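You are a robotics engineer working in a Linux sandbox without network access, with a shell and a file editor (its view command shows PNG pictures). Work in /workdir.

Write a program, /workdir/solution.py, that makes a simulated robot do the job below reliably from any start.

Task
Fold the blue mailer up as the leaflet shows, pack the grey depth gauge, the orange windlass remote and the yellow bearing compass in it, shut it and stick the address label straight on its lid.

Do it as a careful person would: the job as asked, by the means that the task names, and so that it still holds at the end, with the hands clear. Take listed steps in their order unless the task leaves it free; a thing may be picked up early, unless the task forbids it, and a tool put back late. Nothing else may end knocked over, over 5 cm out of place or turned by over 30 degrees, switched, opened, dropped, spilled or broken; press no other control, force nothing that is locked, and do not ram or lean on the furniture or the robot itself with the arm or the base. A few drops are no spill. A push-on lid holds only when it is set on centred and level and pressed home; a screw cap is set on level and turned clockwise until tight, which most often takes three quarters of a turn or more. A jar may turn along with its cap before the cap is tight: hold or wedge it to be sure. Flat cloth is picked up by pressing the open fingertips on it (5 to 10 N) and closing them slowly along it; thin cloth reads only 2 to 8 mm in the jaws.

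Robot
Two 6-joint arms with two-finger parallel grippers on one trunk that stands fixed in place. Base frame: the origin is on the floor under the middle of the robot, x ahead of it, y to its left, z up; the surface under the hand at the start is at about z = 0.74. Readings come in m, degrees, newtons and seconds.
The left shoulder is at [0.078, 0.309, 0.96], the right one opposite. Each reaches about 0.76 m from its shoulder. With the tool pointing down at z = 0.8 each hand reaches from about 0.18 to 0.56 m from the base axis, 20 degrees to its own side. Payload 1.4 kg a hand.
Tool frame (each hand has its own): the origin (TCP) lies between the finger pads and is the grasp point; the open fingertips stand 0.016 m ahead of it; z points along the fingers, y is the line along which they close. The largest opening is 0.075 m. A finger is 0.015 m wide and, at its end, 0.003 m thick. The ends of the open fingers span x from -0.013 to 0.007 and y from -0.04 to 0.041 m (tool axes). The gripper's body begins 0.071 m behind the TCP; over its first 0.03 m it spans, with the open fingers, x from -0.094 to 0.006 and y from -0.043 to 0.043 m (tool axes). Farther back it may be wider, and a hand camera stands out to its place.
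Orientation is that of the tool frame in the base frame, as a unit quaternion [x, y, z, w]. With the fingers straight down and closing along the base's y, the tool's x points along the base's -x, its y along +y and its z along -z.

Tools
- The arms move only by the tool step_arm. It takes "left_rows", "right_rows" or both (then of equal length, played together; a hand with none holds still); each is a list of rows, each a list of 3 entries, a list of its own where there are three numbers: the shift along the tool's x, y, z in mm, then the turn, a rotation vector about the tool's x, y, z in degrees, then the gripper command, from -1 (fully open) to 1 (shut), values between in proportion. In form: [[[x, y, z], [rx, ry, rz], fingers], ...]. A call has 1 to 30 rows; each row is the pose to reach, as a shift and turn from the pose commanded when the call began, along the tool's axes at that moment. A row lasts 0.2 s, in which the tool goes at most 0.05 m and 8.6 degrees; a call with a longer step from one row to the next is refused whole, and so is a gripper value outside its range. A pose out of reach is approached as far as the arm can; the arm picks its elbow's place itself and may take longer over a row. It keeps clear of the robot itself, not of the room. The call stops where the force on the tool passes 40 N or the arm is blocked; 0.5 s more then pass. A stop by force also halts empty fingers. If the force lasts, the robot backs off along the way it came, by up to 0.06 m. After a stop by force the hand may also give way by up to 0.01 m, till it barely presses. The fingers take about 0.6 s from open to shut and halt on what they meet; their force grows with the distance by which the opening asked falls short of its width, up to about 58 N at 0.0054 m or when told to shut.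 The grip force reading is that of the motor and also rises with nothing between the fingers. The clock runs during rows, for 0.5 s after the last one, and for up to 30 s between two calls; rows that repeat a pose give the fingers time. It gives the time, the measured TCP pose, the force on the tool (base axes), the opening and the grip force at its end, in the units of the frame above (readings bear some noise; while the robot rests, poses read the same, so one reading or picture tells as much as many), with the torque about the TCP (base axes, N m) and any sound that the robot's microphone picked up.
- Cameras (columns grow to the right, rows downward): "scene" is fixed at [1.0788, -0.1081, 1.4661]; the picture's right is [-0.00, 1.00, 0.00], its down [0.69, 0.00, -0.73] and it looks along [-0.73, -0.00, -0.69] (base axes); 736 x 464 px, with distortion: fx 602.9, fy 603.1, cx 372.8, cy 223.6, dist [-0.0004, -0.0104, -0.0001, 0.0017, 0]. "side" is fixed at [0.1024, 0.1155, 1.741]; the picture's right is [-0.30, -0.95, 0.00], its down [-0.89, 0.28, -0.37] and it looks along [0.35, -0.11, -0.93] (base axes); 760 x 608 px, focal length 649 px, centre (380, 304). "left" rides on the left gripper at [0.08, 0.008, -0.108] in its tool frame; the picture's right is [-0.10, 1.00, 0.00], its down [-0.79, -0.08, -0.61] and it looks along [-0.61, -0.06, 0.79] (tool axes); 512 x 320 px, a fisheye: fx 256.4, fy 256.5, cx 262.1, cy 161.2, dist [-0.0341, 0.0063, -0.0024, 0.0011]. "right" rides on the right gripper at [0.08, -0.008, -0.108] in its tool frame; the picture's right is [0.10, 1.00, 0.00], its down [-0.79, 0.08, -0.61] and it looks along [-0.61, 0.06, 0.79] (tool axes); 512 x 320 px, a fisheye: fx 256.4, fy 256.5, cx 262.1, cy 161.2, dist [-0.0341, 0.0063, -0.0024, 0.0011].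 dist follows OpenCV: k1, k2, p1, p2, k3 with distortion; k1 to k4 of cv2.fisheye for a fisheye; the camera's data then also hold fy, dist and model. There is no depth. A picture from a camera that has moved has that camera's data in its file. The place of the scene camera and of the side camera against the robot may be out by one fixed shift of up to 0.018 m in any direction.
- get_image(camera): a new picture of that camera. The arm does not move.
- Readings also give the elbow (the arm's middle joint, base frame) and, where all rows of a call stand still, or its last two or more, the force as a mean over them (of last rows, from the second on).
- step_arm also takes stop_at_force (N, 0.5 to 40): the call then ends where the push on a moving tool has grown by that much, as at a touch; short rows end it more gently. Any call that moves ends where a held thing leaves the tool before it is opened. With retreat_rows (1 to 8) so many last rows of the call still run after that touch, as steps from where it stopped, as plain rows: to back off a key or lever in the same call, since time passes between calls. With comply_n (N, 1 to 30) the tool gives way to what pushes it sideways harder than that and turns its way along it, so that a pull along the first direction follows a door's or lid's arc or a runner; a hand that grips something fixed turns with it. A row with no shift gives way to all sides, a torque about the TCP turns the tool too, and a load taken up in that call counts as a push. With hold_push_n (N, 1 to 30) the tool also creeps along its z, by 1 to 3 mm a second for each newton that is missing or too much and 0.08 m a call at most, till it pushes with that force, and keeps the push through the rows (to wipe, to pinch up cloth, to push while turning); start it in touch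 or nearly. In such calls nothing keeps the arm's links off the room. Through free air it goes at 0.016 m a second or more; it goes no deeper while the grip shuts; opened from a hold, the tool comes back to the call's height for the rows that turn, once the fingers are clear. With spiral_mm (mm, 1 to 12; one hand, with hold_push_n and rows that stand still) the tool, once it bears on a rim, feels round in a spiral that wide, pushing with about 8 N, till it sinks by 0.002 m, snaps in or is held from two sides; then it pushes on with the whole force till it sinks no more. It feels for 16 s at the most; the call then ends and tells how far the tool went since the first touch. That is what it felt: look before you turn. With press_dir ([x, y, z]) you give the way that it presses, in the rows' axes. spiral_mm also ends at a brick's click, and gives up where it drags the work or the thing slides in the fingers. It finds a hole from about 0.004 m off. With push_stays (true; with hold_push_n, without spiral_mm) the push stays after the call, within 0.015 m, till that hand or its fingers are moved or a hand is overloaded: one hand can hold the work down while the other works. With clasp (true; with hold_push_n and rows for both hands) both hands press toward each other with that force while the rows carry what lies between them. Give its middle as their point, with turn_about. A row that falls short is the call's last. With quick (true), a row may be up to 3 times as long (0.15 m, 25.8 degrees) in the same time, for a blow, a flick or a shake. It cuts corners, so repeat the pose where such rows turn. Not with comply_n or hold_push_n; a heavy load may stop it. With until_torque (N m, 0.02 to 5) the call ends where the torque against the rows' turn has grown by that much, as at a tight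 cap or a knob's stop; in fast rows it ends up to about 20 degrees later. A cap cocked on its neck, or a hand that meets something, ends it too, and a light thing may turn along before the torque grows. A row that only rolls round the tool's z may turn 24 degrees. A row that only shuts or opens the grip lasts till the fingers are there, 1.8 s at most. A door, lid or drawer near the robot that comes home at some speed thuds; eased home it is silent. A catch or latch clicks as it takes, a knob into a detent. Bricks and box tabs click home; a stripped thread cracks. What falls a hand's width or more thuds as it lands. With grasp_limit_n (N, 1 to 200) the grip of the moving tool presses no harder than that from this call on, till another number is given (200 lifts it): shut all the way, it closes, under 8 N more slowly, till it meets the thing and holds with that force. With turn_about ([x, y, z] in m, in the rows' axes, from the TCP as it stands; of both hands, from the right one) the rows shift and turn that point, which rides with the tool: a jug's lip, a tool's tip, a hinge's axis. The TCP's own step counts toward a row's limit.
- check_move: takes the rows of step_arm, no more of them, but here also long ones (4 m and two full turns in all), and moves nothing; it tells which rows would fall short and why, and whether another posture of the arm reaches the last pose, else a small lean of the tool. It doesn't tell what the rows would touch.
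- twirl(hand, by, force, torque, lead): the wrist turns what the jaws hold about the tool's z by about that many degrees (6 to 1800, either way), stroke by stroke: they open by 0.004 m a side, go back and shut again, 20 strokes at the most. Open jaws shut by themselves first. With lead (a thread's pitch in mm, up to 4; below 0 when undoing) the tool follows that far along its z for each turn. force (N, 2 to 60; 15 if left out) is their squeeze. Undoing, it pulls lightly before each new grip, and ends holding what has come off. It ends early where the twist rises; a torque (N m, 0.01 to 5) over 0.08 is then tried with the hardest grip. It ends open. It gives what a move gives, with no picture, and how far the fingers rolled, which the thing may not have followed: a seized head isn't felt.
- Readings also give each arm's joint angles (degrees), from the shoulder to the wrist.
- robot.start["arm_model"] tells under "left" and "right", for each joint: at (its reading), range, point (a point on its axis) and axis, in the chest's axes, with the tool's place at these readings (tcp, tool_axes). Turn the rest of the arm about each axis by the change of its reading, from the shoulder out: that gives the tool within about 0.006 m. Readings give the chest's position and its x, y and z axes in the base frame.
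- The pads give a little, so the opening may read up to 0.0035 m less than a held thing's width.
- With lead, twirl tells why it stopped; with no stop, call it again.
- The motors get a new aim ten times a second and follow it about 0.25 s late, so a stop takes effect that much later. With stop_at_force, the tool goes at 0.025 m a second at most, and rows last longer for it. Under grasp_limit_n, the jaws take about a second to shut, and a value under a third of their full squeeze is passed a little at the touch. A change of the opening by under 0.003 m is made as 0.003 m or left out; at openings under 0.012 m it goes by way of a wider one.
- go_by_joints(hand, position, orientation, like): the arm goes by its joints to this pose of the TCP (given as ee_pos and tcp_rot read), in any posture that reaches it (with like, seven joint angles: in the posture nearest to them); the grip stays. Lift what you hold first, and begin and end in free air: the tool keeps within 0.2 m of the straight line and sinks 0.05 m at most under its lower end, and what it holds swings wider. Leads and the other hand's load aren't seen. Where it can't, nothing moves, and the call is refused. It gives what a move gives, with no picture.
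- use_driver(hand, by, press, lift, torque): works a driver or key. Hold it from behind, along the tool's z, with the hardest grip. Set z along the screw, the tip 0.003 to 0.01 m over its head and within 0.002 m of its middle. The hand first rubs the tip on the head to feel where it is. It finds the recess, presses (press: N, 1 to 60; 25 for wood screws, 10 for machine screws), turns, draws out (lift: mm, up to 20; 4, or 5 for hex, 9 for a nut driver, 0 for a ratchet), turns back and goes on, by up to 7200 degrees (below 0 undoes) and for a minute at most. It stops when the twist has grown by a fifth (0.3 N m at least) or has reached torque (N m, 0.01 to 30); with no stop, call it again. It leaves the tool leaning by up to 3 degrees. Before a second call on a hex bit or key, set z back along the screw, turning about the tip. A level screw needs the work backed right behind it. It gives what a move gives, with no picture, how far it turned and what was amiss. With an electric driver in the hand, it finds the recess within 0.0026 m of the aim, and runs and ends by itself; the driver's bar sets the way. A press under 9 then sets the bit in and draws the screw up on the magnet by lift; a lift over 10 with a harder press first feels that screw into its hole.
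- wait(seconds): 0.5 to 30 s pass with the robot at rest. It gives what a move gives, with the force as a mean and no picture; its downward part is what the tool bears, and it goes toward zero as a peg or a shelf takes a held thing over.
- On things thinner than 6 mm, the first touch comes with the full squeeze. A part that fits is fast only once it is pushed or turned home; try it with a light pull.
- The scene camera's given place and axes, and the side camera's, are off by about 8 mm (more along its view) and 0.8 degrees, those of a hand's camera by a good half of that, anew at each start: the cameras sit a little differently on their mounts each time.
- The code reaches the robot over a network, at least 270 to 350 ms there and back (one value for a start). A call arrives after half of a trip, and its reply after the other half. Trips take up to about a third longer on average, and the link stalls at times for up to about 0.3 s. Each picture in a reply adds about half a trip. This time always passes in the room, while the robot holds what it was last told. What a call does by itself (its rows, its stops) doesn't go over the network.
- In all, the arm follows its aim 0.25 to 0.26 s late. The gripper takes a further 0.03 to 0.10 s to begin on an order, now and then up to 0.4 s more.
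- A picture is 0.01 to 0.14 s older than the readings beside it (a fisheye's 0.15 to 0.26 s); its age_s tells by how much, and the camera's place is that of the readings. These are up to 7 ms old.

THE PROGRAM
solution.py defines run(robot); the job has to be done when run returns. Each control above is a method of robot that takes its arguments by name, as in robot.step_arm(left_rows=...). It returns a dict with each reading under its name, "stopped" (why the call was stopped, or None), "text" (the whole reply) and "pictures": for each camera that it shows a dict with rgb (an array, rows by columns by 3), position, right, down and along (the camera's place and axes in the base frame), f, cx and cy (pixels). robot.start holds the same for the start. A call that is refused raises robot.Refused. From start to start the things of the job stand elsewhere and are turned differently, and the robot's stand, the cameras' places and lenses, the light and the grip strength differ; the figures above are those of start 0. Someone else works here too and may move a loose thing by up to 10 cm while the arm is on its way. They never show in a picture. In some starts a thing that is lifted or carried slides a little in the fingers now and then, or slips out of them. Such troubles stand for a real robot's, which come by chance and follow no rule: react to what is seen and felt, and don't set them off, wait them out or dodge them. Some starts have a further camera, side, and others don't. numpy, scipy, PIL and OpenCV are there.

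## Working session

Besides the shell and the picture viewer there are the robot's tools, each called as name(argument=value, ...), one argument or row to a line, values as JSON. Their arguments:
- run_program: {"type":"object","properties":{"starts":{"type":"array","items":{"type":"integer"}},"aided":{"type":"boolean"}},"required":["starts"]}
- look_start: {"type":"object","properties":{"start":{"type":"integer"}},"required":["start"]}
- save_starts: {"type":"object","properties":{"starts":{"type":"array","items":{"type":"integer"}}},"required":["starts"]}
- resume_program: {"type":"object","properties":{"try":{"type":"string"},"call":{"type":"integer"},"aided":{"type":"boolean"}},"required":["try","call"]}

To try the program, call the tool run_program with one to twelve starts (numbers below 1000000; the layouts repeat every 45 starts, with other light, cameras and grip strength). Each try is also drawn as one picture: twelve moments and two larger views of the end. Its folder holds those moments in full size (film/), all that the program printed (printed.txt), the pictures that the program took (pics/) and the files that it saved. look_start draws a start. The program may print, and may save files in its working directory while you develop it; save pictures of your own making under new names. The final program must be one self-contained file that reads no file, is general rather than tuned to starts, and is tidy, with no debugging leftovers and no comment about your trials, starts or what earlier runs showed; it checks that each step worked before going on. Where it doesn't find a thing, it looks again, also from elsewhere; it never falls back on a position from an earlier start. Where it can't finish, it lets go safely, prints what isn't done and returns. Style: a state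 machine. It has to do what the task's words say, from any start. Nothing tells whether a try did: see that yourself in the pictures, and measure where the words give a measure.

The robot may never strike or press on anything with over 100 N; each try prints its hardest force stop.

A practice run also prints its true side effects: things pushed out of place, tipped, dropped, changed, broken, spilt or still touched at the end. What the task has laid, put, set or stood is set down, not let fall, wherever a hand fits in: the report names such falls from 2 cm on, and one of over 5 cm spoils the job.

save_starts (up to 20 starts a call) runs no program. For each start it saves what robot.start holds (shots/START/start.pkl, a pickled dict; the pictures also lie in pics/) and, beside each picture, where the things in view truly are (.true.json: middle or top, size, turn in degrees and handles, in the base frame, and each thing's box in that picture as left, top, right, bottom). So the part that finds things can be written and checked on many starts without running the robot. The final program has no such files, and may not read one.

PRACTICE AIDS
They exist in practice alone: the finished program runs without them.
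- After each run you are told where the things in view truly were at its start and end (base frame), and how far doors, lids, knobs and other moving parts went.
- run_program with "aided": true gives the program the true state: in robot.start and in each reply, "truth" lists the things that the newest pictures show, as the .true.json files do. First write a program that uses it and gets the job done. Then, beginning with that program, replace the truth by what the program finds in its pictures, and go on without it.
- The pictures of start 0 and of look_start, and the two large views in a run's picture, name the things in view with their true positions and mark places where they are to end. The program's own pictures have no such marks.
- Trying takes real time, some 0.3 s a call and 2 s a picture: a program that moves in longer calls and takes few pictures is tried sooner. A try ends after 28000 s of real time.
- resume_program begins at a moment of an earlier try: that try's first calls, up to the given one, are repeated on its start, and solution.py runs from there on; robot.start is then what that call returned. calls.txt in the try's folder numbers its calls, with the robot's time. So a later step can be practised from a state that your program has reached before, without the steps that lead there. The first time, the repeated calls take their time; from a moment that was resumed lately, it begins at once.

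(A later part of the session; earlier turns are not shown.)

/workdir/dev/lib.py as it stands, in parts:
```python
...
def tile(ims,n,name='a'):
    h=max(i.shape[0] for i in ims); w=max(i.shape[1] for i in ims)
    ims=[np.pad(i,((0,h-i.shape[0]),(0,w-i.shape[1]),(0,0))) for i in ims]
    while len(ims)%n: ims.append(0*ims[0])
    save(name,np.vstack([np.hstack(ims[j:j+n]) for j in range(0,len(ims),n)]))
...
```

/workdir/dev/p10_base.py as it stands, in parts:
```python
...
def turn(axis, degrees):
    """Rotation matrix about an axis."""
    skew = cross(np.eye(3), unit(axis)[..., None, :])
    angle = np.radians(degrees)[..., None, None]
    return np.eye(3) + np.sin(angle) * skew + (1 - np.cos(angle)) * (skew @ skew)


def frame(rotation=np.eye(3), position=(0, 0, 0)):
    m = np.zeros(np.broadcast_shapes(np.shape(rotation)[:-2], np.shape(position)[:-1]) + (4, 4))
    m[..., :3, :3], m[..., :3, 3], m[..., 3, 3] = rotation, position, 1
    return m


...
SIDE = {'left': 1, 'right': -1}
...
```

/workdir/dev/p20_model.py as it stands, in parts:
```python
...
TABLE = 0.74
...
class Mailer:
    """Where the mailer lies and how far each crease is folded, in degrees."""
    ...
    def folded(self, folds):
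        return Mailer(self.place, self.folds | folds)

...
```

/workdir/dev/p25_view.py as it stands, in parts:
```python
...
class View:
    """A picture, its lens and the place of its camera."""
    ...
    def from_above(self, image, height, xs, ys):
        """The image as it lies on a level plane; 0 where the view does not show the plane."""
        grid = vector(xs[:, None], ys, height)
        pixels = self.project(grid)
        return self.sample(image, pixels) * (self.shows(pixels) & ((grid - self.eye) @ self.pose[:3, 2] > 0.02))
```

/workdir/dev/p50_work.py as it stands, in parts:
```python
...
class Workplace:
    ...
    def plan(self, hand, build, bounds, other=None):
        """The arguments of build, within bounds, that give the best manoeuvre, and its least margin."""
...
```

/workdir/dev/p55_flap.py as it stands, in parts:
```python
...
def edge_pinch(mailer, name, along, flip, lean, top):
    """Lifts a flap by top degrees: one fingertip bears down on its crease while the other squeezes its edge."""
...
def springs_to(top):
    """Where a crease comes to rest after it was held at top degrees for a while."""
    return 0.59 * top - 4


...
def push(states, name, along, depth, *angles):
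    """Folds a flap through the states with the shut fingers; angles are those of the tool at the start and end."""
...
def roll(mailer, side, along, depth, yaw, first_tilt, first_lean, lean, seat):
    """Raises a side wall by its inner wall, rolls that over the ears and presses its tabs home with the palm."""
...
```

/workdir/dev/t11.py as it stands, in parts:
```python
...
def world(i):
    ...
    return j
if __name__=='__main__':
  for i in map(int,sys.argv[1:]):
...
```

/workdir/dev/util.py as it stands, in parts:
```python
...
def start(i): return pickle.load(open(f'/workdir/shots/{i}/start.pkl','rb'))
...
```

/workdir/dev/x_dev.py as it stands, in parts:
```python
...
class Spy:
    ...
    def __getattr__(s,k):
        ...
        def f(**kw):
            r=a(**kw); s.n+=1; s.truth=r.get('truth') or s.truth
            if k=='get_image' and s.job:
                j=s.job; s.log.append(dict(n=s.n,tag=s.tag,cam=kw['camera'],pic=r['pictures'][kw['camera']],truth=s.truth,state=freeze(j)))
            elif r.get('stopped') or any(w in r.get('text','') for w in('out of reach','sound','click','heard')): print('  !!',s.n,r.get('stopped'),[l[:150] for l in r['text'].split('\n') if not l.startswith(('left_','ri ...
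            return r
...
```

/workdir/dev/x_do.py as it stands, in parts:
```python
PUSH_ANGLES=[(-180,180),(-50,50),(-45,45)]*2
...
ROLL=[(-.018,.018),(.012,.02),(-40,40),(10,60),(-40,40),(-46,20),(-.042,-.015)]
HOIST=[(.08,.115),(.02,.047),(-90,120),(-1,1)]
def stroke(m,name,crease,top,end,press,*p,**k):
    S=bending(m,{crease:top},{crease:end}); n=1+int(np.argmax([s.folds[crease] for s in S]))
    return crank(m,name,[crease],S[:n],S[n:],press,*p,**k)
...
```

View /workdir/v/a.png

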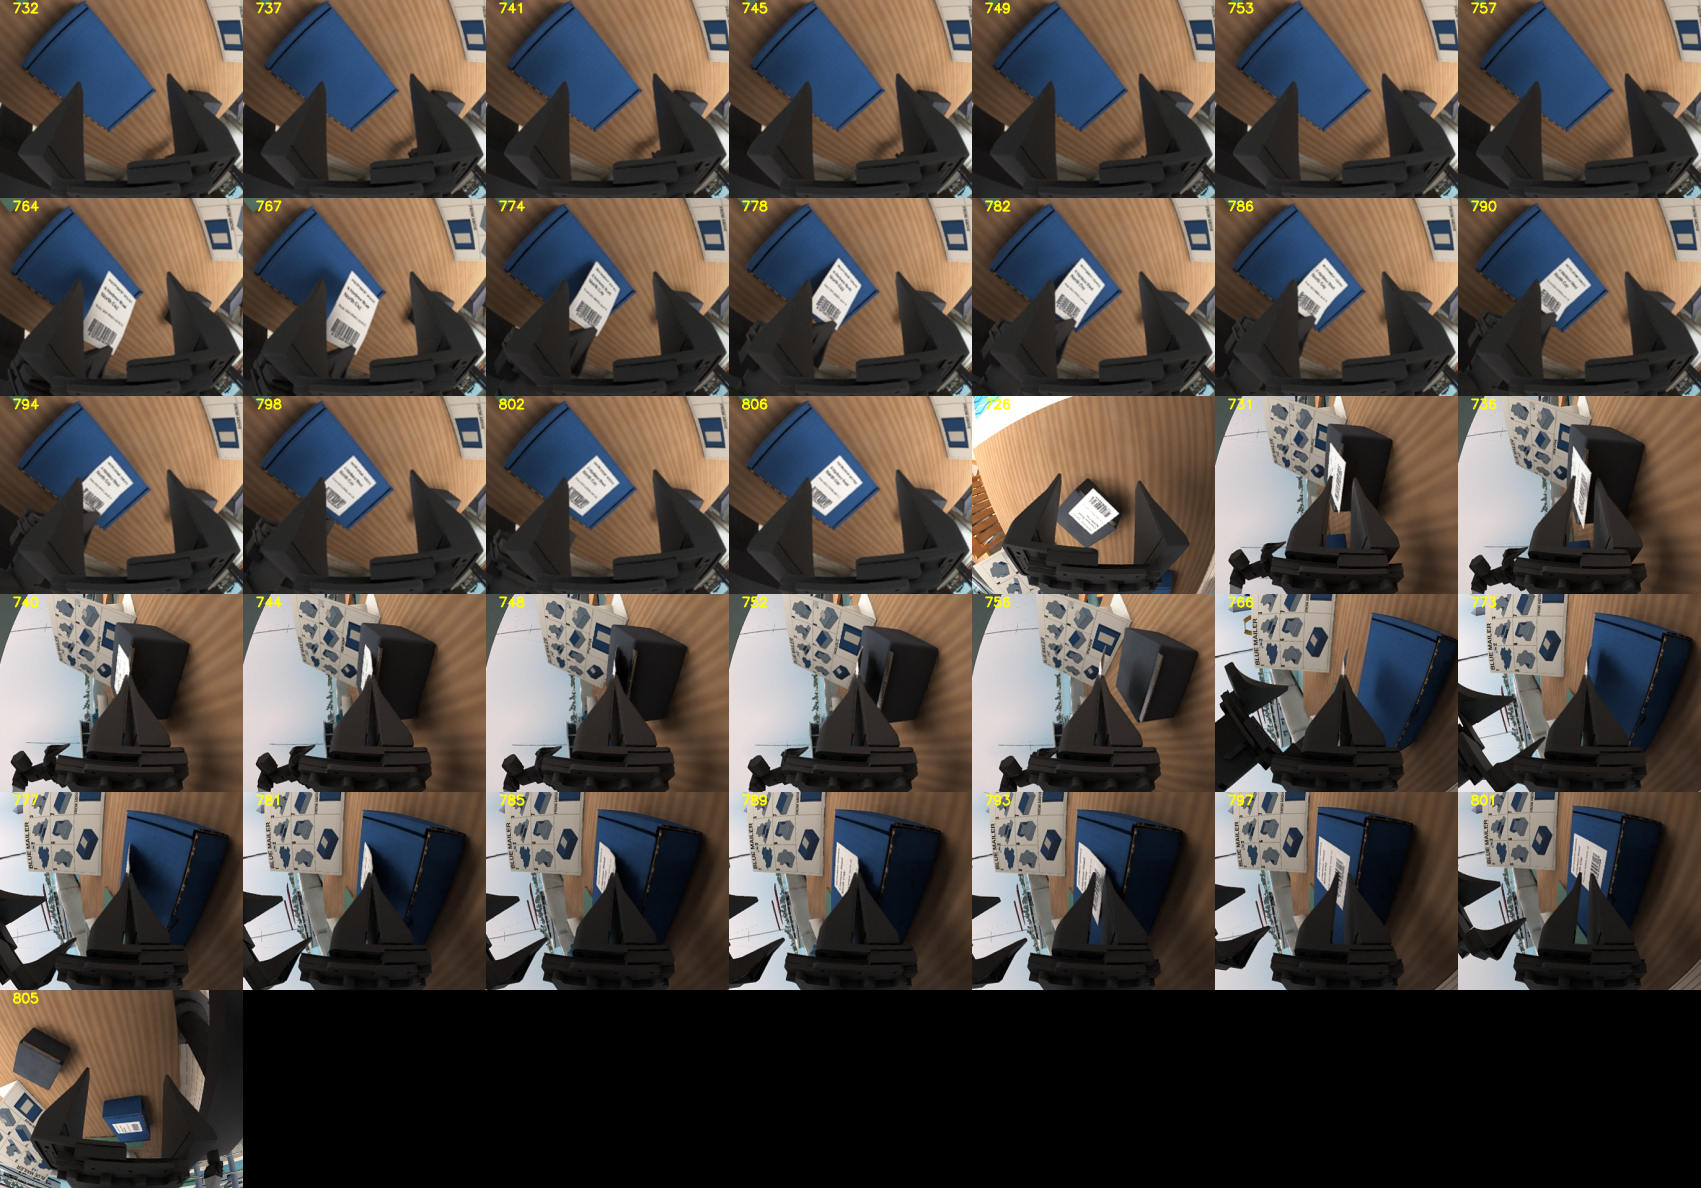

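```bash
cd /workdir/dev; for r in ../runs/0{18,2[0-9],3[0-9],4[0-9],5[0-3]}*; do echo -n "$(basename $r): "; grep -o "begin(robot,Workplace[^)]*)*" $r/solution.py | tail -1 | tr '\n' ' '; grep CHECKPOINT $r/printed.txt | awk '{printf "%s@%s ",$2,$3}'; echo; done
```

```text
018_start14: begin(robot,Workplace) survey@33 
020_start14: begin(robot,Workplace,('018','survey')) 
021_start14: begin(robot,Workplace,('020',55)) 
022_start14: begin(robot,Workplace,('018','survey')) pinched@44 front@75 
023_start14: begin(robot,Workplace,('018','survey')) 
024_start14: begin(robot,Workplace,('018','survey')) pinched@48 front@80 
025_start14: begin(robot,Workplace,('024','front')) pinched@92 ear@117 rolled@167 
026_start14: begin(robot,Workplace,('025','pinched')) ear@118 pinched@149 rolled@199 
027_start14: begin(robot,Workplace,('018','survey')) pinched@47 rolled@107 
028_start14: begin(robot,Workplace,('018','survey')) backears@136 front@173 
029_start14: begin(robot,Workplace,('028',148)) 
030_start14: begin(robot,Workplace,('029',177)) 
031_start14: begin(robot,Workplace,('030',185)) ears@204 rolled@263 
032_start14: begin(robot,Workplace,('031','ears')) ears4@226 held@270 rolled@327 
033_start14: begin(robot,Workplace,('032',312)) lean@324 rolled@360 
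034_start14: begin(robot,Workplace,('032',312)) 
035_start14: begin(robot,Workplace,('032',312)) lean@325 rolled@361 
036_start14: begin(robot,Workplace,('035','lean')) rolled@367 
037_start14: begin(robot,Workplace,('035','lean')) rolled@370 
038_start14: begin(robot,Workplace,('032','ears4')) held@258 leanleft@282 
039_start14: begin(robot,Workplace,('032','ears4')) 
040_start14: begin(robot,Workplace,('032','ears4')) 
041_start14: begin(robot,Workplace,('040',276)) held@279 leanleft@306 rolled@318 free@321 
042_start14: begin(robot,Workplace,('041',313)) 
043_start14: begin(robot,Workplace,('042',325)) 
044_start14: begin(robot,Workplace,('043',338)) 
045_start14: begin(robot,Workplace,('032','ears4')) held@281 leanleft@305 
046_start14: begin(robot,Workplace,('045','leanleft')) rolled@328 free@332 
047_start14: begin(robot,Workplace,('046','free')) 
048_start14: begin(robot,Workplace,('046','free')) carried@348 leanright@386 
049_start14: begin(robot,Workplace,('048','carried')) print('CHECKPOINT',name,j.motion.robot.n,'t',j.motion.reply['time'])@ 
050_start14: begin(robot,Workplace,('048','carried')) leanright@382 walls@405 
051_start14: begin(robot,Workplace,('050','walls')) found@411 packed@521 
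052_start14: begin(robot,Workplace,('051','packed')) 
053_start14: begin(robot,Workplace,('051',478)) packed@523 wings1@558 wings2@599 
```

```bash
cd /workdir/dev; for n in 028 029 030 031 032 045 046 048 050; do r=$(ls -d ../runs/$n*); echo "=== $n"; awk '/^def run\(robot\)/{f=1} f' $r/solution.py | cut -c1-260; done; for n in 031; do r=$(ls -d ../runs/$n*);  awk '/^def do_crank/{f=1} /^def (do_hoist|do_roll|run)/{f=0} f' $r/solution.py | cut -c1-260; done
```

```text
=== 028
def run(robot):
    j=begin(robot,Workplace,('018','survey'))
    try:
        j.room.add('feeder',frame(turn(Z,37),(0.533+0.031-0.013,-0.335+0.023,0.777)),(0.06,0.06,0.038))
        for s in SIDE: do_pinch(j,s+' inner',(-.012,.012))
        for s in SIDE:
            do_pinch(j,s+' back ear',(.075,.104))
            do_push(j,s+' back ear',(.075,.104),(35,55,75,95,115,132,148,88),panels=('floor','back','lid'),u=(-.05,.24))
        checkpoint(j,'backears')
        do_pinch(j,'front',(-.085,.085))
        do_push(j,'front',(-.085,.085),(40,55,70,90,110,130,145,158,92)); checkpoint(j,'front')
        for s in SIDE: do_crank(j,s+' front ear',(-.112,-.085),(.02,.045),(30,60,90,120,147,120,88),panels=('floor','back','lid'),u=(-.05,.24))
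        checkpoint(j,'ears')
        sync(j)
        build=lambda *p:roll(j.mailer,'right',*p)
        h,p,H=with_helper(j,build,ROLL,[j.mailer],['right'])
        do_roll(j,h,'right',p)
        j.motion.move(OTHER[h],H['leave']); checkpoint(j,'rolled')
    finally: finish(j)
=== 029
def run(robot):
    j=begin(robot,Workplace,('028',148))
    try:
        sync(j); name='front'
        S=[j.mailer.folded({name:a}) for a in (j.mailer.folds[name],40,55,70,90,110,130,145,158,92)]
        H=bear_down(S,['floor'],0.04,-0.052,43.677,34.415); h='left'
        j.travel(h,H['hover'][0].pose,0.04,settle=False); j.motion.move(h,H['land'],speed=0.008)
        p=(-0.085,0.012,59.959,1.433,-41.363,71.027,44.759,-45.); h='right'
        M=arrive(j,h,lambda:push([j.mailer.folded(s.folds) for s in S],name,*p),folds={name:3})
        j.motion.move(h,M['enter'],speed=0.012)
        watch(j,h,M['fold'],'push',speed=0.008)
    finally: finish(j)
=== 030
def run(robot):
    j=begin(robot,Workplace,('029',177))
    try:
        name='front'
        S=[j.mailer.folded({name:a}) for a in (18,40,55,70,90,110,130,145,158,88)]
        H=bear_down(S,['floor'],0.04,-0.052,43.677,34.415)
        p=(-0.085,0.012,59.959,1.433,-41.363,71.027,44.759,-45.); h='right'
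        M=push(S,name,*p); j.motion.wait(15); sync(j); say(j,'held',h)
        j.motion.move(h,[s.boosted(0.7) for s in M['leave']],speed=0.015); sync(j); say(j,'left',h)
        j.motion.move('left',H['leave']); see(j,['left','right','scene']); j.park('right')
        for s in ('left','right'): do_crank(j,s+' front ear',(-.112,-.085),(.02,.045),(30,60,90,120,147,120,88),hands=[s,OTHER[s]],panels=('floor','back','lid'),u=(-.05,.24))
        checkpoint(j,'ears')
        sync(j)
        build=lambda *p:roll(j.mailer,'right',*p)
        h,p,H=with_helper(j,build,ROLL,[j.mailer],['right'])
        do_roll(j,h,'right',p)
        j.motion.move(OTHER[h],H['leave']); checkpoint(j,'rolled')
    finally: finish(j)
=== 031
def run(robot):
    j=begin(robot,Workplace,('030',185))
    try:
        j.room.add('board',frame(turn(Z,-4),(0.53,0.275,0.755)),(0.14,0.08,0.015))
        sync(j); j.park('right')
        for s in ('right',): do_crank(j,s+' front ear',(-.112,-.085),(.02,.045),(30,60,90,120,147,120,88),hands=[s,OTHER[s]],panels=('floor','back','lid'),u=(-.05,.24))
        checkpoint(j,'ears')
        sync(j)
        build=lambda *p:roll(j.mailer,'right',*p)
        h,p,H=with_helper(j,build,ROLL,[j.mailer],['right'])
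        do_roll(j,h,'right',p)
        j.motion.move(OTHER[h],H['leave']); checkpoint(j,'rolled')
    finally: finish(j)
=== 032
def run(robot):
    j=begin(robot,Workplace,('031','ears'))
    try:
        sync(j); j.mailer=j.mailer.folded({'left front ear':-14,'left inner':17,'right inner':13})
        K=dict(panels=('floor','back','lid'),u=(-.05,.24))
        do_crank(j,'left front ear',(-.112,-.085),(.02,.045),(60,90,120,147,120,88),skew=35,hands=['left','right'],**K)
        checkpoint(j,'ears4'); sync(j)
        do_crank(j,'right back ear',(.075,.115),(.015,.045),(20,40,60,32),hands=['right'],crease='back',hold=5)
        sync(j)
        do_crank(j,'right back ear',(.075,.115),(.015,.045),(50,70,92,92),hands=['right'],crease='back',stay=True,hold=1)
        checkpoint(j,'held'); sync(j)
        build=lambda *p:roll(j.mailer,'left',*p)
        p,s=j.plan('left',build,ROLL,j.posture('right')); print(report(j,'left',build,p,j.posture('right')))
        do_roll(j,'left','left',p)
        checkpoint(j,'rolled')
    finally: finish(j)
=== 045
def run(robot):
    j=begin(robot,Workplace,('032','ears4'))
    try:
        sync(j); K=do_hoist(j); assert true_folds(j).get("back",90)>86
        checkpoint(j,'held')
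        build=lambda *p:roll(j.mailer,'left',*p)
        p,s=j.plan('left',build,ROLL,j.posture('right')); print(report(j,'left',build,p,j.posture('right')))
        M=do_roll(j,'left','left',p)
        checkpoint(j,'rolled')
        j.motion.move('right',K['leave'],grasp_limit_n=200,speed=0.01); see(j,['right','left','scene'],0.005,2); say(j,'free')
        checkpoint(j,'free')
    finally: finish(j)
=== 046
def run(robot):
    j=begin(robot,Workplace,('045','leanleft'))
    try:
        h='left'; p=(0.005,0.014,3.965,27.92,-3.068,-28.024,-0.029)
        M=roll(j.mailer,'left',*p)
        c=j.motion.clicks
        watch(j,h,M['seat'],'seat',1,False,speed=0.003,slips=5)
        for st in M['rock']:
            if j.motion.clicks>c: break
            watch(j,h,[st],'rock',1,False,rate=1.5,slips=5)
        assert j.motion.clicks>c
        j.motion.move(h,M['leave'][:1],slips=5); j.mailer=M['leave'][-1].card; see(j,[h,'scene'],0.008,4); say(j,'rolled')
        checkpoint(j,'rolled')
        P_=j.arms['right'].meant
        j.motion.move('right',[Step(P_,0.002,told=0)]+[Step(P_,0.022)]*2+[Step(backed_off(P_,0.05),0.022)],grasp_limit_n=200,speed=0.01); see(j,['right','left','scene'],0.005,2); say(j,'free')
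        checkpoint(j,'free')
    finally: finish(j)
=== 048
def run(robot):
    j=begin(robot,Workplace,('046','free'))
    try:
        P=j.arms['left'].meant
        j.mailer=j.mailer.folded({'back':88.5,'right back ear':87,'left top':82,'left inner':97,'left back ear':90,'left front ear':90})
        j.motion.move('left',[Step(P,0.024),Step(shift(0,0,0.075)@P,0.024)],speed=0.015)
        j.park('right'); see(j,['left','right','scene'],0.004,2)
        target=frame(turn(Z,0),(0.39,0.03,TABLE))
        do_carry(j,'left','left',target); checkpoint(j,'carried')
        build=lambda *p:roll(j.mailer,'right',*p)
        p,s=j.plan('right',build,ROLL); H=do_hold(j,'left','left',j.sweep('right',build(*p)))
        build=lambda *p:roll(j.mailer,'right',*p)
        p,s=j.plan('right',build,ROLL,j.posture('left')); print(report(j,'right',build,p,j.posture('left')))
        M=do_roll(j,'right','right',p)
        j.motion.move('right',M['leave'][1:],speed=0.015)
        j.motion.move('left',H['leave'],speed=0.015); see(j,['right','left','scene'],0.005,2); say(j,'free')
        checkpoint(j,'walls')
    finally: finish(j)
=== 050
def run(robot):
    j=begin(robot,Workplace,('048','carried'))
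    try:
        j.arms['right'].resync()
        for a in j.arms.values(): a.step=None
        build=lambda *p:roll(j.mailer,'right',*p)
        p,s=j.plan('right',build,ROLL); H=do_hold(j,'left','left',j.sweep('right',build(*p)))
        build=lambda *p:roll(j.mailer,'right',*p)
        p,s=j.plan('right',build,ROLL,j.posture('left')); print(report(j,'right',build,p,j.posture('left')))
        M=do_roll(j,'right','right',p)
        j.motion.move('right',M['leave'][1:],speed=0.015)
        j.motion.move('left',H['leave'],speed=0.015); see(j,['right','left','scene'],0.005,2); say(j,'free')
        checkpoint(j,'walls')
    finally: finish(j)
def do_crank(j,name,along,out,angles,hands=SIDE,hold=10,**k):
    S=lambda:[j.mailer.folded({name:a}) for a in [j.mailer.folds[name]]+list(angles)]
    build=lambda *p:crank(S(),name,*p,press=0)
    h,p,H=with_helper(j,build,[along,out,(-130,130),(-1,1)],S(),hands,**k)
    M=arrive(j,h,lambda:build(*p),folds={name:3})
    j.motion.move(h,M['enter'],speed=0.012); j.motion.move(h,M['shut'],grasp_limit_n=25)
    top=int(np.argmax(angles))+1
    j.motion.move(h,M['fold'][:top],grasp_limit_n=25); say(j,'top',h); j.motion.wait(hold)
    j.motion.move(h,M['fold'][top:]+M['ease'],grasp_limit_n=25); j.motion.move(h,M['leave'],grasp_limit_n=200,speed=0.015)
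    j.mailer=j.mailer.folded({name:angles[-1]}); see(j,[h,'scene'],folds={name:8}); say(j,'cranked '+name)
    j.motion.move(OTHER[h],H['leave']); return h
ROLL=[(-.018,.018),(-1,1),(.016,.02),(-40,40),(10,60),(-40,40),(-40,40)]
```

```bash
cd /workdir/dev; for n in 028 029 030 031; do r=$(ls -d ../runs/$n*); echo "=== $n"; cut -c1-170 $r/printed.txt | head -32; done
```

```text
=== 028
  plan left [-0.012  0.235 -4.422 38.728] [1.3 1.6 2.  2.  1.6 0.9]
  look ['left'] q 0.78 [ 0.382 -0.036] 
39 lift l tip [ -7.  200.8  18.4] op 61.6 sq 11 F [-2.  1. 16.] | Linner=36 Ltop=2 | [0.394, -0.034, 0.742] 14.0 0
  look ['left', 'scene'] q 0.81 [ 0.381 -0.036] 
43 pinched left inner  | Linner=17 | [0.394, -0.034, 0.742] 14.0 0
  plan right [ -0.012  -0.284 -28.601  35.451] [4.  2.  2.  0.9 1.7 0.9]
  look ['right'] q 0.67 [ 0.383 -0.033] 
51 lift r tip [  -9.3 -200.1   19.1] op 60.8 sq 6 F [-0. -0. 17.] | Rinner=34 | [0.394, -0.034, 0.742] 14.0 0
  look ['right', 'scene'] q 0.82 [ 0.382 -0.031] 
55 pinched right inner  | Rinner=13 | [0.394, -0.031, 0.742] 14.0 0
  plan right [  0.076   0.655 -26.288  36.347] [0.9 2.  2.  2.  1.7 0.9]
  look ['right'] q 0.75 [ 0.382 -0.033] 
65 lift r tip [ 74.7 114.3   9.1] op 33.1 sq 0 F [ 1.  0. 14.] | LbackE=5 Linner=17 | [0.394, -0.031, 0.742] 14.0 0
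  look ['right', 'scene'] q 0.81 [ 0.382 -0.033] 
69 pinched left back ear  | LbackE=5 Linner=17 | [0.394, -0.033, 0.742] 14.0 0
  plan left [  0.094   0.012   1.879  19.074   1.018   6.472  25.536 -38.188] [4.9 2.  2.  2.  0.3 2.  0.3]
  hold right [  0.001  -0.061 100.925 -38.589] [2.3 2.  2.  2.  2.  2.  5.8]
  plan left [  0.089   0.012   1.791  18.957  -1.189 -12.73   35.809  -2.834] [5.7 2.  2.  2.  0.3 2.  0.3]
  look ['left'] q 0.78 [ 0.382 -0.034] 
91 push [LbackE=148] lag 2.4 boost 0.74 l tip [90.8 61.4 28. ] op 0.0 sq 45 F [-0.  1. -0.] | LbackE=145 |
  look ['left', 'scene'] q 0.80 [ 0.381 -0.033] left back ear 89/86
95 pushed left back ear  | LbackE=86 | [0.394, -0.033, 0.741] 14.0 0
  plan right [  0.075  -0.018 -13.185  38.846] [1.6 2.  2.  2.  1.6 0.9]
  look ['right'] q 0.79 [ 0.382 -0.033] 
107 lift r tip [  79.8 -118.6   16. ] op 52.4 sq 7 F [-2. -2. 17.] | RbackE=38 Rinner=13 | [0.394, -0.033, 0.742] 14.0 0
  look ['right', 'scene'] q 0.81 [ 0.381 -0.031] left back ear 89/86
111 pinched right back ear  | RbackE=16 Rinner=13 LbackE=86 | [0.393, -0.031, 0.742] 14.0 0
  plan right [  0.104   0.015   9.649 -17.082 -33.492  24.375 -31.838 -40.661] [4.8 2.  2.  0.9 0.9 2.  0.9]
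  hold left [   0.013    0.034 -109.681  -18.712] [5.4 2.  2.  2.  2.  2.  4.2]
  plan right [  0.094   0.013  15.558 -15.591 -28.98   16.295 -26.044 -42.216] [5.9 2.  1.9 1.1 1.5 2.  0.9]
  look ['right'] q 0.78 [ 0.381 -0.032] left back ear 89/86
131 push [RbackE=148] lag 3.1 boost 0.59 r tip [ 91.5 -66.4  28. ] op 0.0 sq 40 F [ 0. -1.  0.] | RbackE=145 LbackE=86 |
=== 029
  look ['right'] q 0.62 [ 0.386 -0.027] 
161 push [front=18] lag 4.4 boost 1.00 r tip [-134.2  -86.3    6.1] op 0.0 sq 40 F [-0. -0. -2.] | RbackE=87 front=18 LbackE=86 Rinner=13 |
163 push [front=40] lag 7.1 boost 1.15 r tip [-121.8  -86.8   27.9] op 0.0 sq 40 F [-1. -0. -2.] | RbackE=87 front=38 LbackE=86 Rinner=13 |
165 push [front=55] lag 9.2 boost 1.32 r tip [-110.1  -87.9   37.1] op 0.0 sq 39 F [-5. -1. -1.] | RbackE=87 front=48 LbackE=86 Rinner=13 |
167 push [front=70] lag 24.8 boost 0.91 r tip [-65.5 -87.   65.6] op 0.0 sq 39 F [-3.  1. -0.] | RbackE=87 front=91 Rinner=13 LbackE=86 |
169 push [front=90] lag 17.9 boost 0.58 r tip [-50.9 -85.6  68.2] op 0.0 sq 40 F [-3. -2.  1.] | RbackE=87 front=103 Rinner=13 LbackE=86 |
171 push [front=110] lag 1.8 boost 0.59 r tip [-47.7 -85.9  53.1] op 0.0 sq 40 F [-3. -1.  2.] | RbackE=87 front=111 Rinner=13 LbackE=86 |
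173 push [front=130] lag 8.3 boost 0.84 r tip [-36.6 -86.3  41.1] op 0.0 sq 40 F [-3. -0.  3.] | RbackE=87 front=129 Rinner=13 LbackE=86 |
175 push [front=145] lag 9.8 boost 1.07 r tip [-29.1 -86.2  33.6] op 0.0 sq 40 F [-7. -1.  8.] | RfrontE=-11 RbackE=87 front=140 Rinner=13 LbackE=86 |
177 push [front=158] lag 9.3 boost 1.30 r tip [-22.3 -84.8  29.1] op 0.0 sq 40 F [-12.  -3.  13.] | RfrontE=-27 RbackE=87 front=147 Rinner=13 LbackE=86 |
=== 030
179 held r tip [-22.  -84.5  28.5] op 0.0 sq 40 F [-10.  -2.  10.] | RfrontE=-30 RbackE=87 front=148 Rinner=13 LbackE=86 | [0.399, -0.028, 0.741] 16.0 0
181 left r tip [ -92.1 -100.    75.3] op 0.0 sq 40 F [ 1.  0. -0.] | RfrontE=-14 RbackE=87 front=88 LbackE=86 Rinner=13 | [0.399, -0.028, 0.741] 16.0 0
  look ['left', 'right', 'scene'] q 0.67 [ 0.388 -0.029] 
  hold right [   0.179   -0.072 -106.53    36.568] [0.9 2.  1.  2.  0.6 0.4 1.7]
  hold right [   0.181   -0.076 -108.043   32.414] [0.7 2.  0.9 2.  1.1 0.7 1. ]
  plan left [-0.099  0.045 63.473 -0.192] [-1.4 -3.  -3.  -3.  -3.  -3.   0.6  1.9]
  hold left [ 0.197  0.086 86.868 35.541] [0.6 2.  0.4 2.  0.8 0.5 0.4]
  hold left [ 0.189  0.082 83.541 33.825] [0.9 2.  0.6 2.  1.  0.6 0.7]
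  plan right [-0.1    0.04  94.577 -0.338] [2.3 2.  1.3 2.  2.  1.1 1.4 1.6]
  !! 189 None ['right hand out of reach, approached as far as the arm can: row 19 (row 19: the arm would meet the other arm; short by 0.006 m and 0.0 degrees)', "right jo
Traceback (most recent call last):
  File "solution.py", line 1502, in run
    for s in ('left','right'): do_crank(j,s+' front ear',(-.112,-.085),(.02,.045),(30,60,90,120,147,120,88),hands=[s,OTHER[s]],panels=('floor','back','lid'),u=(-.05,.24))
                               ~~~~~~~~^^^^^^^^^^^^^^^^^^^^^^^^^^^^^^^^^^^^^^^^^^^^^^^^^^^^^^^^^^^^^^^^^^^^^^^^^^^^^^^^^^^^^^^^^^^^^^^^^^^^^^^^^^^^^^^^^^^^^^^^^^^^^^^^^^^
  File "solution.py", line 1473, in do_crank
    M=arrive(j,h,lambda:build(*p),folds={name:3})
  File "solution.py", line 1421, in arrive
    s=make()['hover'][0]; j.travel(h,s.pose,s.opening); see(j,[h],**k); M=make()
                          ~~~~~~~~^^^^^^^^^^^^^^^^^^^^
  File "solution.py", line 1060, in travel
    self.motion.move(hand, [Step(arm.true.tool(joints), opening) for joints in route])
    ~~~~~~~~~~~~~~~~^^^^^^^^^^^^^^^^^^^^^^^^^^^^^^^^^^^^^^^^^^^^^^^^^^^^^^^^^^^^^^^^^^
  File "solution.py", line 692, in move
    self.play({hand: steps if isinstance(steps, list) else [steps]}, **options)
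    ~~~~~~~~~^^^^^^^^^^^^^^^^^^^^^^^^^^^^^^^^^^^^^^^^^^^^^^^^^^^^^^^^^^^^^^^^^^
  File "solution.py", line 689, in play
    raise Setback(self.reply['stopped'] or 'the arm fell short of a pose')
<run_path>.Setback: the arm fell short of a pose
=== 031
  hold left [  0.2     0.06  -67.186 -28.019] [2.7 2.  1.7 2.  2.  2.  3.4]
  plan right [ -0.101   0.036 -76.176   0.113] [1.6 2.  2.  2.  2.  1.5 1.6 1.7]
  look ['right'] q 0.63 [ 0.386 -0.027] 
198 top r tip [-42.1 -71.8  41. ] op 2.3 sq 25 F [ 2. -1. -0.] | RfrontE=146 front=89 LbackE=86 RbackE=87 | [0.398, -0.028, 0.742] 15.0 0
  look ['right', 'scene'] q 0.63 [ 0.385 -0.029] 
203 cranked right front ear  | RfrontE=87 LbackE=86 front=88 RbackE=87 | [0.398, -0.028, 0.742] 15.0 0
CHECKPOINT ears 204 t 488.6
  hold left [  0.015   0.074 -66.09  -37.728] [4.1 2.  1.7 2.  2.  1.6 2.8]
  plan right [ -0.018  -0.363   0.017 -22.638  37.548 -40.     -5.028] [3.7 2.  1.4 0.2 0.2 0.1 0.7]
  look ['right'] q 0.72 [ 0.387 -0.026] left front ear 0/-14
218 lift [Rinner=13] lag 10.3 boost 1.00 r tip [ -22.3 -251.1    2.3] op 0.0 sq 42 F [-5. -5.  4.] | Rinner=13 LbackE=86 LfrontE=-14 front=88 Linner=17 |
220 lift [Router=6 Rtop=6 Rinner=19] lag 7.8 boost 1.99 r tip [ -22.5 -241.3   22.5] op 0.0 sq 41 F [-2. -2. -1.] | Rinner=22 Rtop=4 LbackE=86 LfrontE=-14 front=88 Linner
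222 lift [Router=16 Rtop=10 Rinner=48] lag 6.1 boost 1.58 r tip [ -17.6 -190.2   71.6] op 0.0 sq 41 F [-1. -2. -1.] | Rinner=58 Rtop=13 LbackE=86 LfrontE=-14 Router=10 Rf
224 lift [Router=32 Rtop=12 Rinner=50] lag 5.3 boost 1.26 r tip [ -18.3 -162.5   92.1] op 0.0 sq 42 F [ 0. -1. -0.] | Rinner=63 Rtop=13 LbackE=86 LfrontE=-14 RfrontE=87 R
226 lift [Router=50 Rtop=14 Rinner=50] lag 4.4 boost 0.99 r tip [ -20.1 -131.3  103.9] op 0.0 sq 41 F [-1. -2.  0.] | Rinner=69 Rtop=12 LbackE=86 RfrontE=87 LfrontE=-14 R
228 lift [Router=70 Rtop=16 Rinner=50] lag 3.9 boost 0.72 r tip [-19.7 -93.7 104.9] op 0.0 sq 41 F [-1. -2.  1.] | Rinner=72 Rtop=11 LbackE=86 RfrontE=87 LfrontE=-14 Rout
230 lift [Router=88 Rtop=22 Rinner=50] lag 4.0 boost 0.46 r tip [-19.6 -58.5  90.6] op 0.0 sq 42 F [-3. -1.  2.] | Rinner=76 Rtop=11 RfrontE=88 LbackE=86 Router=79 Lfront
233 over [Router=90 Rtop=30 Rinner=50] lag 3.8 boost 0.38 r tip [-14.2 -92.8  82.7] op 72.2 sq 0 F [ 0. -2.  1.] | Rinner=59 Rtop=5 RfrontE=87 Router=61 LbackE=86 LfrontE
235 over [Router=90 Rtop=44 Rinner=50] lag 7.8 boost 0.43 r tip [-14.1 -95.2  74.2] op 72.2 sq 1 F [ 0. -1.  3.] | Rinner=76 RfrontE=87 Rtop=7 Router=54 LbackE=86 LfrontE
237 over [Router=90 Rtop=55 Rinner=55] lag 11.1 boost 0.34 r tip [-14.1 -97.   61.1] op 66.1 sq 1 F [ 0. -2.  4.] | Rinner=108 RfrontE=87 Rtop=10 Router=49 LbackE=86 Lfro
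239 down [Router=90 Rtop=60 Rinner=60] lag 24.5 boost 0.81 r tip [ -14.  -104.3   59.1] op 49.0 sq 2 F [-2. -5.  6.] | Rinner=110 RfrontE=90 Rtop=10 Router=49 LbackE=86 L
241 down [Router=90 Rtop=66 Rinner=66] lag 28.2 boost 1.58 r tip [ -13.8 -107.3   57.6] op 44.1 sq 4 F [-2. -4.  9.] | Rinner=110 RfrontE=85 Rtop=10 Router=46 LbackE=86 L
243 down [Router=90 Rtop=72 Rinner=72] lag 32.5 boost 2.11 r tip [ -13.2 -114.8   52.1] op 37.2 sq 2 F [-0. -5. 10.] | Rinner=114 RfrontE=83 Router=36 Rtop=10 LbackE=86 L
245 down [Router=90 Rtop=78 Rinner=78] lag 33.9 boost 2.20 r tip [ -13.1 -118.    49.8] op 33.1 sq 21 F [-1. -3. 13.] | Rinner=115 RfrontE=82 Router=32 Rtop=10 LbackE=86 
247 down [Router=90 Rtop=84 Rinner=84] lag 33.8 boost 2.20 r tip [ -13.1 -118.4   49.7] op 32.7 sq 22 F [-1. -2. 15.] | Rinner=115 RfrontE=82 Router=32 Rtop=10 LbackE=86 
249 shut [Router=90 Rtop=90 Rinner=90] lag 32.9 boost 1.00 r tip [ -13.3 -119.3   49.3] op 32.7 sq 22 F [-0. -2. 16.] | Rinner=115 RfrontE=82 Router=31 Rtop=10 LbackE=86 
251 shut [Router=90 Rtop=90 Rinner=90] lag 32.8 boost 1.00 r tip [ -13.3 -119.3   49.2] op 32.7 sq 21 F [-1. -1. 16.] | Rinner=115 RfrontE=82 Router=31 Rtop=10 LbackE=86 
253 press [] lag 33.3 boost 2.20 r tip [ -13.6 -118.9   48.1] op 32.7 sq 21 F [-3. -2. 20.] | Rinner=115 RfrontE=81 Router=31 Rtop=10 LbackE=86 LfrontE=-14 front=88 Rback
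255 press [] lag 34.4 boost 1.64 r tip [ -13.5 -118.9   47.3] op 32.7 sq 21 F [-1. -2. 26.] | Rinner=115 RfrontE=81 Router=30 Rtop=10 LbackE=86 LfrontE=-14 front=88 Rback
257 press [] lag 30.1 boost 1.25 r tip [ -17.6 -119.7   41. ] op 32.7 sq 22 F [-1. -2. 33.] | Rinner=115 RfrontE=81 Router=30 Rtop=10 LbackE=86 LfrontE=-14 front=88 Rback
259 hard [Router=90 Rtop=90 Rinner=90] lag 33.7 boost 1.00 r tip [ -13.1 -120.1   49.6] op 31.9 sq 53 F [-2.  0. 14.] | Rinner=110 RfrontE=80 Router=30 Rtop=16 LbackE=86 
  look ['right', 'scene'] q 0.56 [ 0.387 -0.026] right inner 90/81 right top 90/5 right front ear 88/82 right outer 90/50 left front ear 0/-14 front 88/84
```

```bash
cd /workdir/dev; cat > t27.py <<'E'
from t11 import *
import multiprocessing as mp
def pushing(m,name,top): return [m.folded({name:a}) for a in [m.folds[name]]+list(np.linspace(35,top,7))+[88]]
def one(a):
    x,y,yaw=a; j=world(14); j.room.boxes={}; P=frame(turn(Z,yaw),(x,y,TABLE)); F={}; out={}
    def go(tag,build,b,hands=SIDE,other=None):
        R=[(h,*j.plan(h,build,b,other)) for h in hands]; out[tag]='/'.join('%4.1f'%r[2] for r in R); return max(R,key=lambda r:r[2])
    M=lambda **k:Mailer(P,F)
    for s in SIDE: go('pi'+s[0],lambda *p:edge_pinch(M(),s+' inner',*p),[(-.012,.012),(-1,1),(-35,35),(32,45)],[s]); F[s+' inner']=15
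    for s in SIDE:
        n=s+' back ear'; go('pe'+s[0],lambda *p:edge_pinch(M(),n,*p),[(.075,.104),(-1,1),(-35,35),(32,45)]); F[n]=14
        go('Pe'+s[0],lambda *p:push(pushing(M(),n,148),n,*p),[(.075,.104),(.012,.02)]+PUSH_ANGLES); F[n]=87
    go('pf',lambda *p:edge_pinch(M(),'front',*p),[(-.085,.085),(-1,1),(-35,35),(32,45)]); F['front']=14
    go('Pf',lambda *p:push(pushing(M(),'front',150),'front',*p),[(-.085,.085),(.012,.02)]+PUSH_ANGLES); F['front']=88
    for s in SIDE:
        n=s+' front ear'; F[n]=-14; go('ce'+s[0],lambda *p:stroke(M(),n,n,149,87,0,*p),[(-.112,-.085),(.02,.045),(-130,130),(-1,1)]); F[n]=87
    for rest,top in((0,56),(26,78),(45,92)):
        F['back']=rest; h,p,s=go('h%d'%top,lambda *p:stroke(M(),'right back ear','back',top,top if top==92 else springs_to(top)-3,5,*p),HOIST,['right'])
    F['back']=90; go('rl',lambda *p:roll(M(),'left',*p),ROLL,['left']); go('rr',lambda *p:roll(M(),'right',*p),ROLL,['right'])
    return '%.2f %5.2f %3d '%a+' '.join(k+v for k,v in out.items())
if __name__=='__main__':
    t0=time.time()
    with mp.Pool(2) as pool:
        for r in pool.imap(one,eval(sys.argv[1])): print(r,flush=True)
    print(time.time()-t0)
E
OMP_NUM_THREADS=1 OPENBLAS_NUM_THREADS=1 python t27.py "[(x,y,0) for x in (.25,.29,.33,.37,.43) for y in (0,-.08,-.16,-.24)]"
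```

```text
0.25  0.00   0 pil 0.8 pir 0.8 pel 0.9/ 0.8 Pel 1.2/ 0.3 per 0.8/ 0.9 Per-0.0/ 1.3 pf-3.0/-3.0 Pf-3.4/-3.3 cel-3.0/-3.0 cer-3.0/-3.0 h56-0.6 h78-0.3 h92-3.0 rl-2.8 rr-2.8
0.25 -0.08   0 pil 0.7 pir 0.8 pel 0.9/ 0.9 Pel 1.2/ 0.8 per-3.0/ 0.9 Per-0.7/ 1.3 pf-3.0/-3.0 Pf-3.4/-3.3 cel-3.8/-3.0 cer-3.0/-3.0 h56-0.1 h78-0.1 h92-1.2 rl-2.8 rr-2.9
0.25 -0.16   0 pil-0.1 pir 0.8 pel 0.5/ 0.9 Pel 1.1/ 0.9 per-5.0/ 0.9 Per-3.0/ 1.3 pf-3.0/-3.0 Pf-3.3/-3.4 cel-4.5/-1.8 cer-3.0/-1.9 h56-0.1 h78 0.0 h92-1.0 rl-2.7 rr-2.9
0.25 -0.24   0 pil-3.0 pir 0.8 pel-3.0/ 0.9 Pel 1.2/ 1.1 per-9.7/ 0.9 Per-4.1/ 1.2 pf-3.0/-3.6 Pf-3.4/-3.3 cel-4.2/-1.8 cer-7.5/-1.2 h56-0.1 h78 0.0 h92-0.9 rl-2.6 rr-3.0
0.29  0.00   0 pil 0.9 pir 0.9 pel 0.9/ 0.9 Pel 1.2/ 0.3 per 0.9/ 0.9 Per 0.2/ 1.3 pf-2.7/-2.7 Pf-2.6/-2.5 cel-3.0/-0.3 cer-0.3/-3.0 h56 0.9 h78 0.5 h92-1.2 rl-0.8 rr-0.8
0.29 -0.08   0 pil 0.9 pir 0.9 pel 0.9/ 0.9 Pel 1.4/ 0.9 per-3.0/ 0.9 Per-0.7/ 1.2 pf-2.7/-2.7 Pf-2.6/-2.5 cel-3.0/ 0.1 cer-3.0/-0.4 h56 0.9 h78 0.3 h92-1.3 rl-0.6 rr-0.7
0.29 -0.16   0 pil 0.6 pir 0.9 pel 0.9/ 0.9 Pel 1.2/ 1.0 per-5.3/ 0.9 Per-3.0/ 1.3 pf-3.0/-2.7 Pf-2.6/-2.5 cel-4.2/ 0.5 cer-3.5/ 0.3 h56 0.9 h78 0.0 h92-1.0 rl-0.6 rr-0.6
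0.29 -0.24   0 pil-0.3 pir 0.9 pel-3.0/ 0.9 Pel 1.1/ 1.1 per-10.1/ 0.9 Per-4.1/ 1.1 pf-3.4/-2.7 Pf-2.8/-2.6 cel-4.7/ 0.4 cer-8.1/ 0.2 h56 0.9 h78 0.1 h92-0.9 rl-0.6 rr-0.5
0.33  0.00   0 pil 0.9 pir 0.9 pel 0.9/ 0.9 Pel 1.2/ 0.1 per 0.9/ 0.9 Per 0.3/ 1.2 pf-0.3/-0.3 Pf-0.8/-0.7 cel-0.1/ 0.3 cer 0.3/-0.1 h56 1.6 h78 1.6 h92 0.5 rl 0.2 rr 0.2
0.33 -0.08   0 pil 0.9 pir 0.9 pel 0.9/ 0.9 Pel 1.1/ 0.8 per-3.0/ 0.9 Per-3.0/ 1.3 pf-0.3/-0.3 Pf-0.8/-0.8 cel-3.0/ 1.4 cer-3.0/ 1.4 h56 1.6 h78 1.6 h92 0.1 rl 0.2 rr 0.2
0.33 -0.16   0 pil 0.9 pir 0.9 pel 0.0/ 0.9 Pel 1.2/ 0.9 per-5.9/ 0.9 Per-3.0/ 1.3 pf-0.4/-0.3 Pf-0.8/-0.7 cel-3.7/ 1.4 cer-4.1/ 1.4 h56 1.5 h78 1.6 h92 0.2 rl 0.2 rr 0.2
0.33 -0.24   0 pil 0.1 pir 0.9 pel-3.0/ 0.9 Pel 1.1/ 1.0 per-10.5/ 0.9 Per-4.7/ 1.2 pf-0.5/-0.3 Pf-0.8/-0.8 cel-4.7/ 1.4 cer-8.7/ 1.6 h56 1.6 h78 1.6 h92-0.0 rl 0.2 rr 0.2
0.37  0.00   0 pil 0.9 pir 0.9 pel 0.9/ 0.0 Pel 1.2/-0.0 per 0.0/ 0.9 Per 0.1/ 1.3 pf 0.9/ 0.9 Pf 0.3/ 0.3 cel-0.1/ 0.5 cer 0.5/-0.1 h56 1.2 h78 1.6 h92 1.5 rl 0.2 rr 0.2
0.37 -0.08   0 pil 0.9 pir 0.9 pel 0.9/ 0.9 Pel 1.2/ 0.7 per-3.0/ 0.9 Per-0.7/ 1.2 pf 0.9/ 0.9 Pf 0.2/ 0.2 cel-3.0/ 1.4 cer-3.0/ 1.6 h56 1.7 h78 1.6 h92 1.4 rl 0.2 rr 0.2
0.37 -0.16   0 pil 0.9 pir 0.9 pel-3.0/ 0.9 Pel 1.3/ 0.9 per-6.5/ 0.9 Per-3.0/ 1.0 pf 0.9/ 0.9 Pf 0.3/ 0.3 cel-3.6/ 1.6 cer-4.9/ 1.6 h56 1.6 h78 1.6 h92 1.0 rl 0.2 rr 0.2
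0.37 -0.24   0 pil 0.9 pir 0.9 pel-3.0/ 0.9 Pel 1.1/ 0.9 per-11.1/ 0.9 Per-5.6/ 1.1 pf 0.9/ 0.9 Pf 0.3/ 0.2 cel-4.5/ 1.6 cer-9.5/ 1.6 h56 1.6 h78 1.6 h92 1.1 rl 0.2 rr 0.2
0.43  0.00   0 pil 0.9 pir 0.9 pel 0.9/-3.0 Pel 1.1/-0.7 per-3.0/ 0.9 Per-3.0/ 1.2 pf 0.9/ 0.9 Pf 1.2/ 1.1 cel-0.2/ 0.7 cer 0.7/-0.2 h56 0.9 h78 1.0 h92 1.4 rl 0.2 rr 0.2
0.43 -0.08   0 pil 0.9 pir 0.9 pel 0.9/ 0.9 Pel 1.3/ 0.4 per-3.4/ 0.9 Per-3.0/ 1.3 pf 0.9/ 0.9 Pf 1.2/ 1.0 cel-3.0/ 1.1 cer-3.0/ 1.3 h56 0.9 h78 1.3 h92 1.4 rl 0.2 rr 0.2
0.43 -0.16   0 pil 0.9 pir 0.9 pel-3.0/ 0.9 Pel 0.9/ 0.8 per-7.8/ 0.9 Per-3.8/ 1.0 pf 0.9/ 0.9 Pf 1.1/ 1.1 cel-3.0/ 1.4 cer-6.5/ 1.6 h56 0.9 h78 1.6 h92 1.4 rl 0.2 rr 0.2
0.43 -0.24   0 pil-3.0 pir 0.9 pel-3.5/ 0.9 Pel 1.0/ 0.9 per-12.3/ 0.9 Per-7.0/ 1.0 pf-3.0/ 0.9 Pf 1.2/ 1.1 cel-3.9/ 1.6 cer-10.7/ 1.6 h56 0.9 h78 1.6 h92 1.4 rl 0.2 rr 0.2
238.06687450408936
```

```bash
cd /workdir/dev; cat > t28.py <<'E'
from t11 import *
ims=[]
for i in map(int,sys.argv[1:]):
    S=start(i); xs=np.arange(.95,.05,-.002); ys=np.arange(.55,-.7,-.002)
    v=View(S['pictures']['side' if 'side' in S['pictures'] else 'scene'])
    im=np.stack([v.from_above(np.ascontiguousarray(v.smooth[...,c]),TABLE,xs,ys) for c in range(3)],-1).astype(np.uint8); im=np.ascontiguousarray(im)
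    for x in (.165,.3,.4,.5,.6,.7,.8): cv2.line(im,(0,int((.95-x)/.002)),(12 if x>.2 else 700,int((.95-x)/.002)),(255,0,0),1)
    cv2.putText(im,'%d %s'%(i,'side' in S['pictures']),(15,20),0,.7,(255,255,0),2); ims.append(cv2.resize(im,None,fx=.8,fy=.8,interpolation=cv2.INTER_AREA))
tile(ims,3)
E
python t28.py 2 6 15 19 21 39 43 25 8 18 35 31
```

```text
(no output)
```

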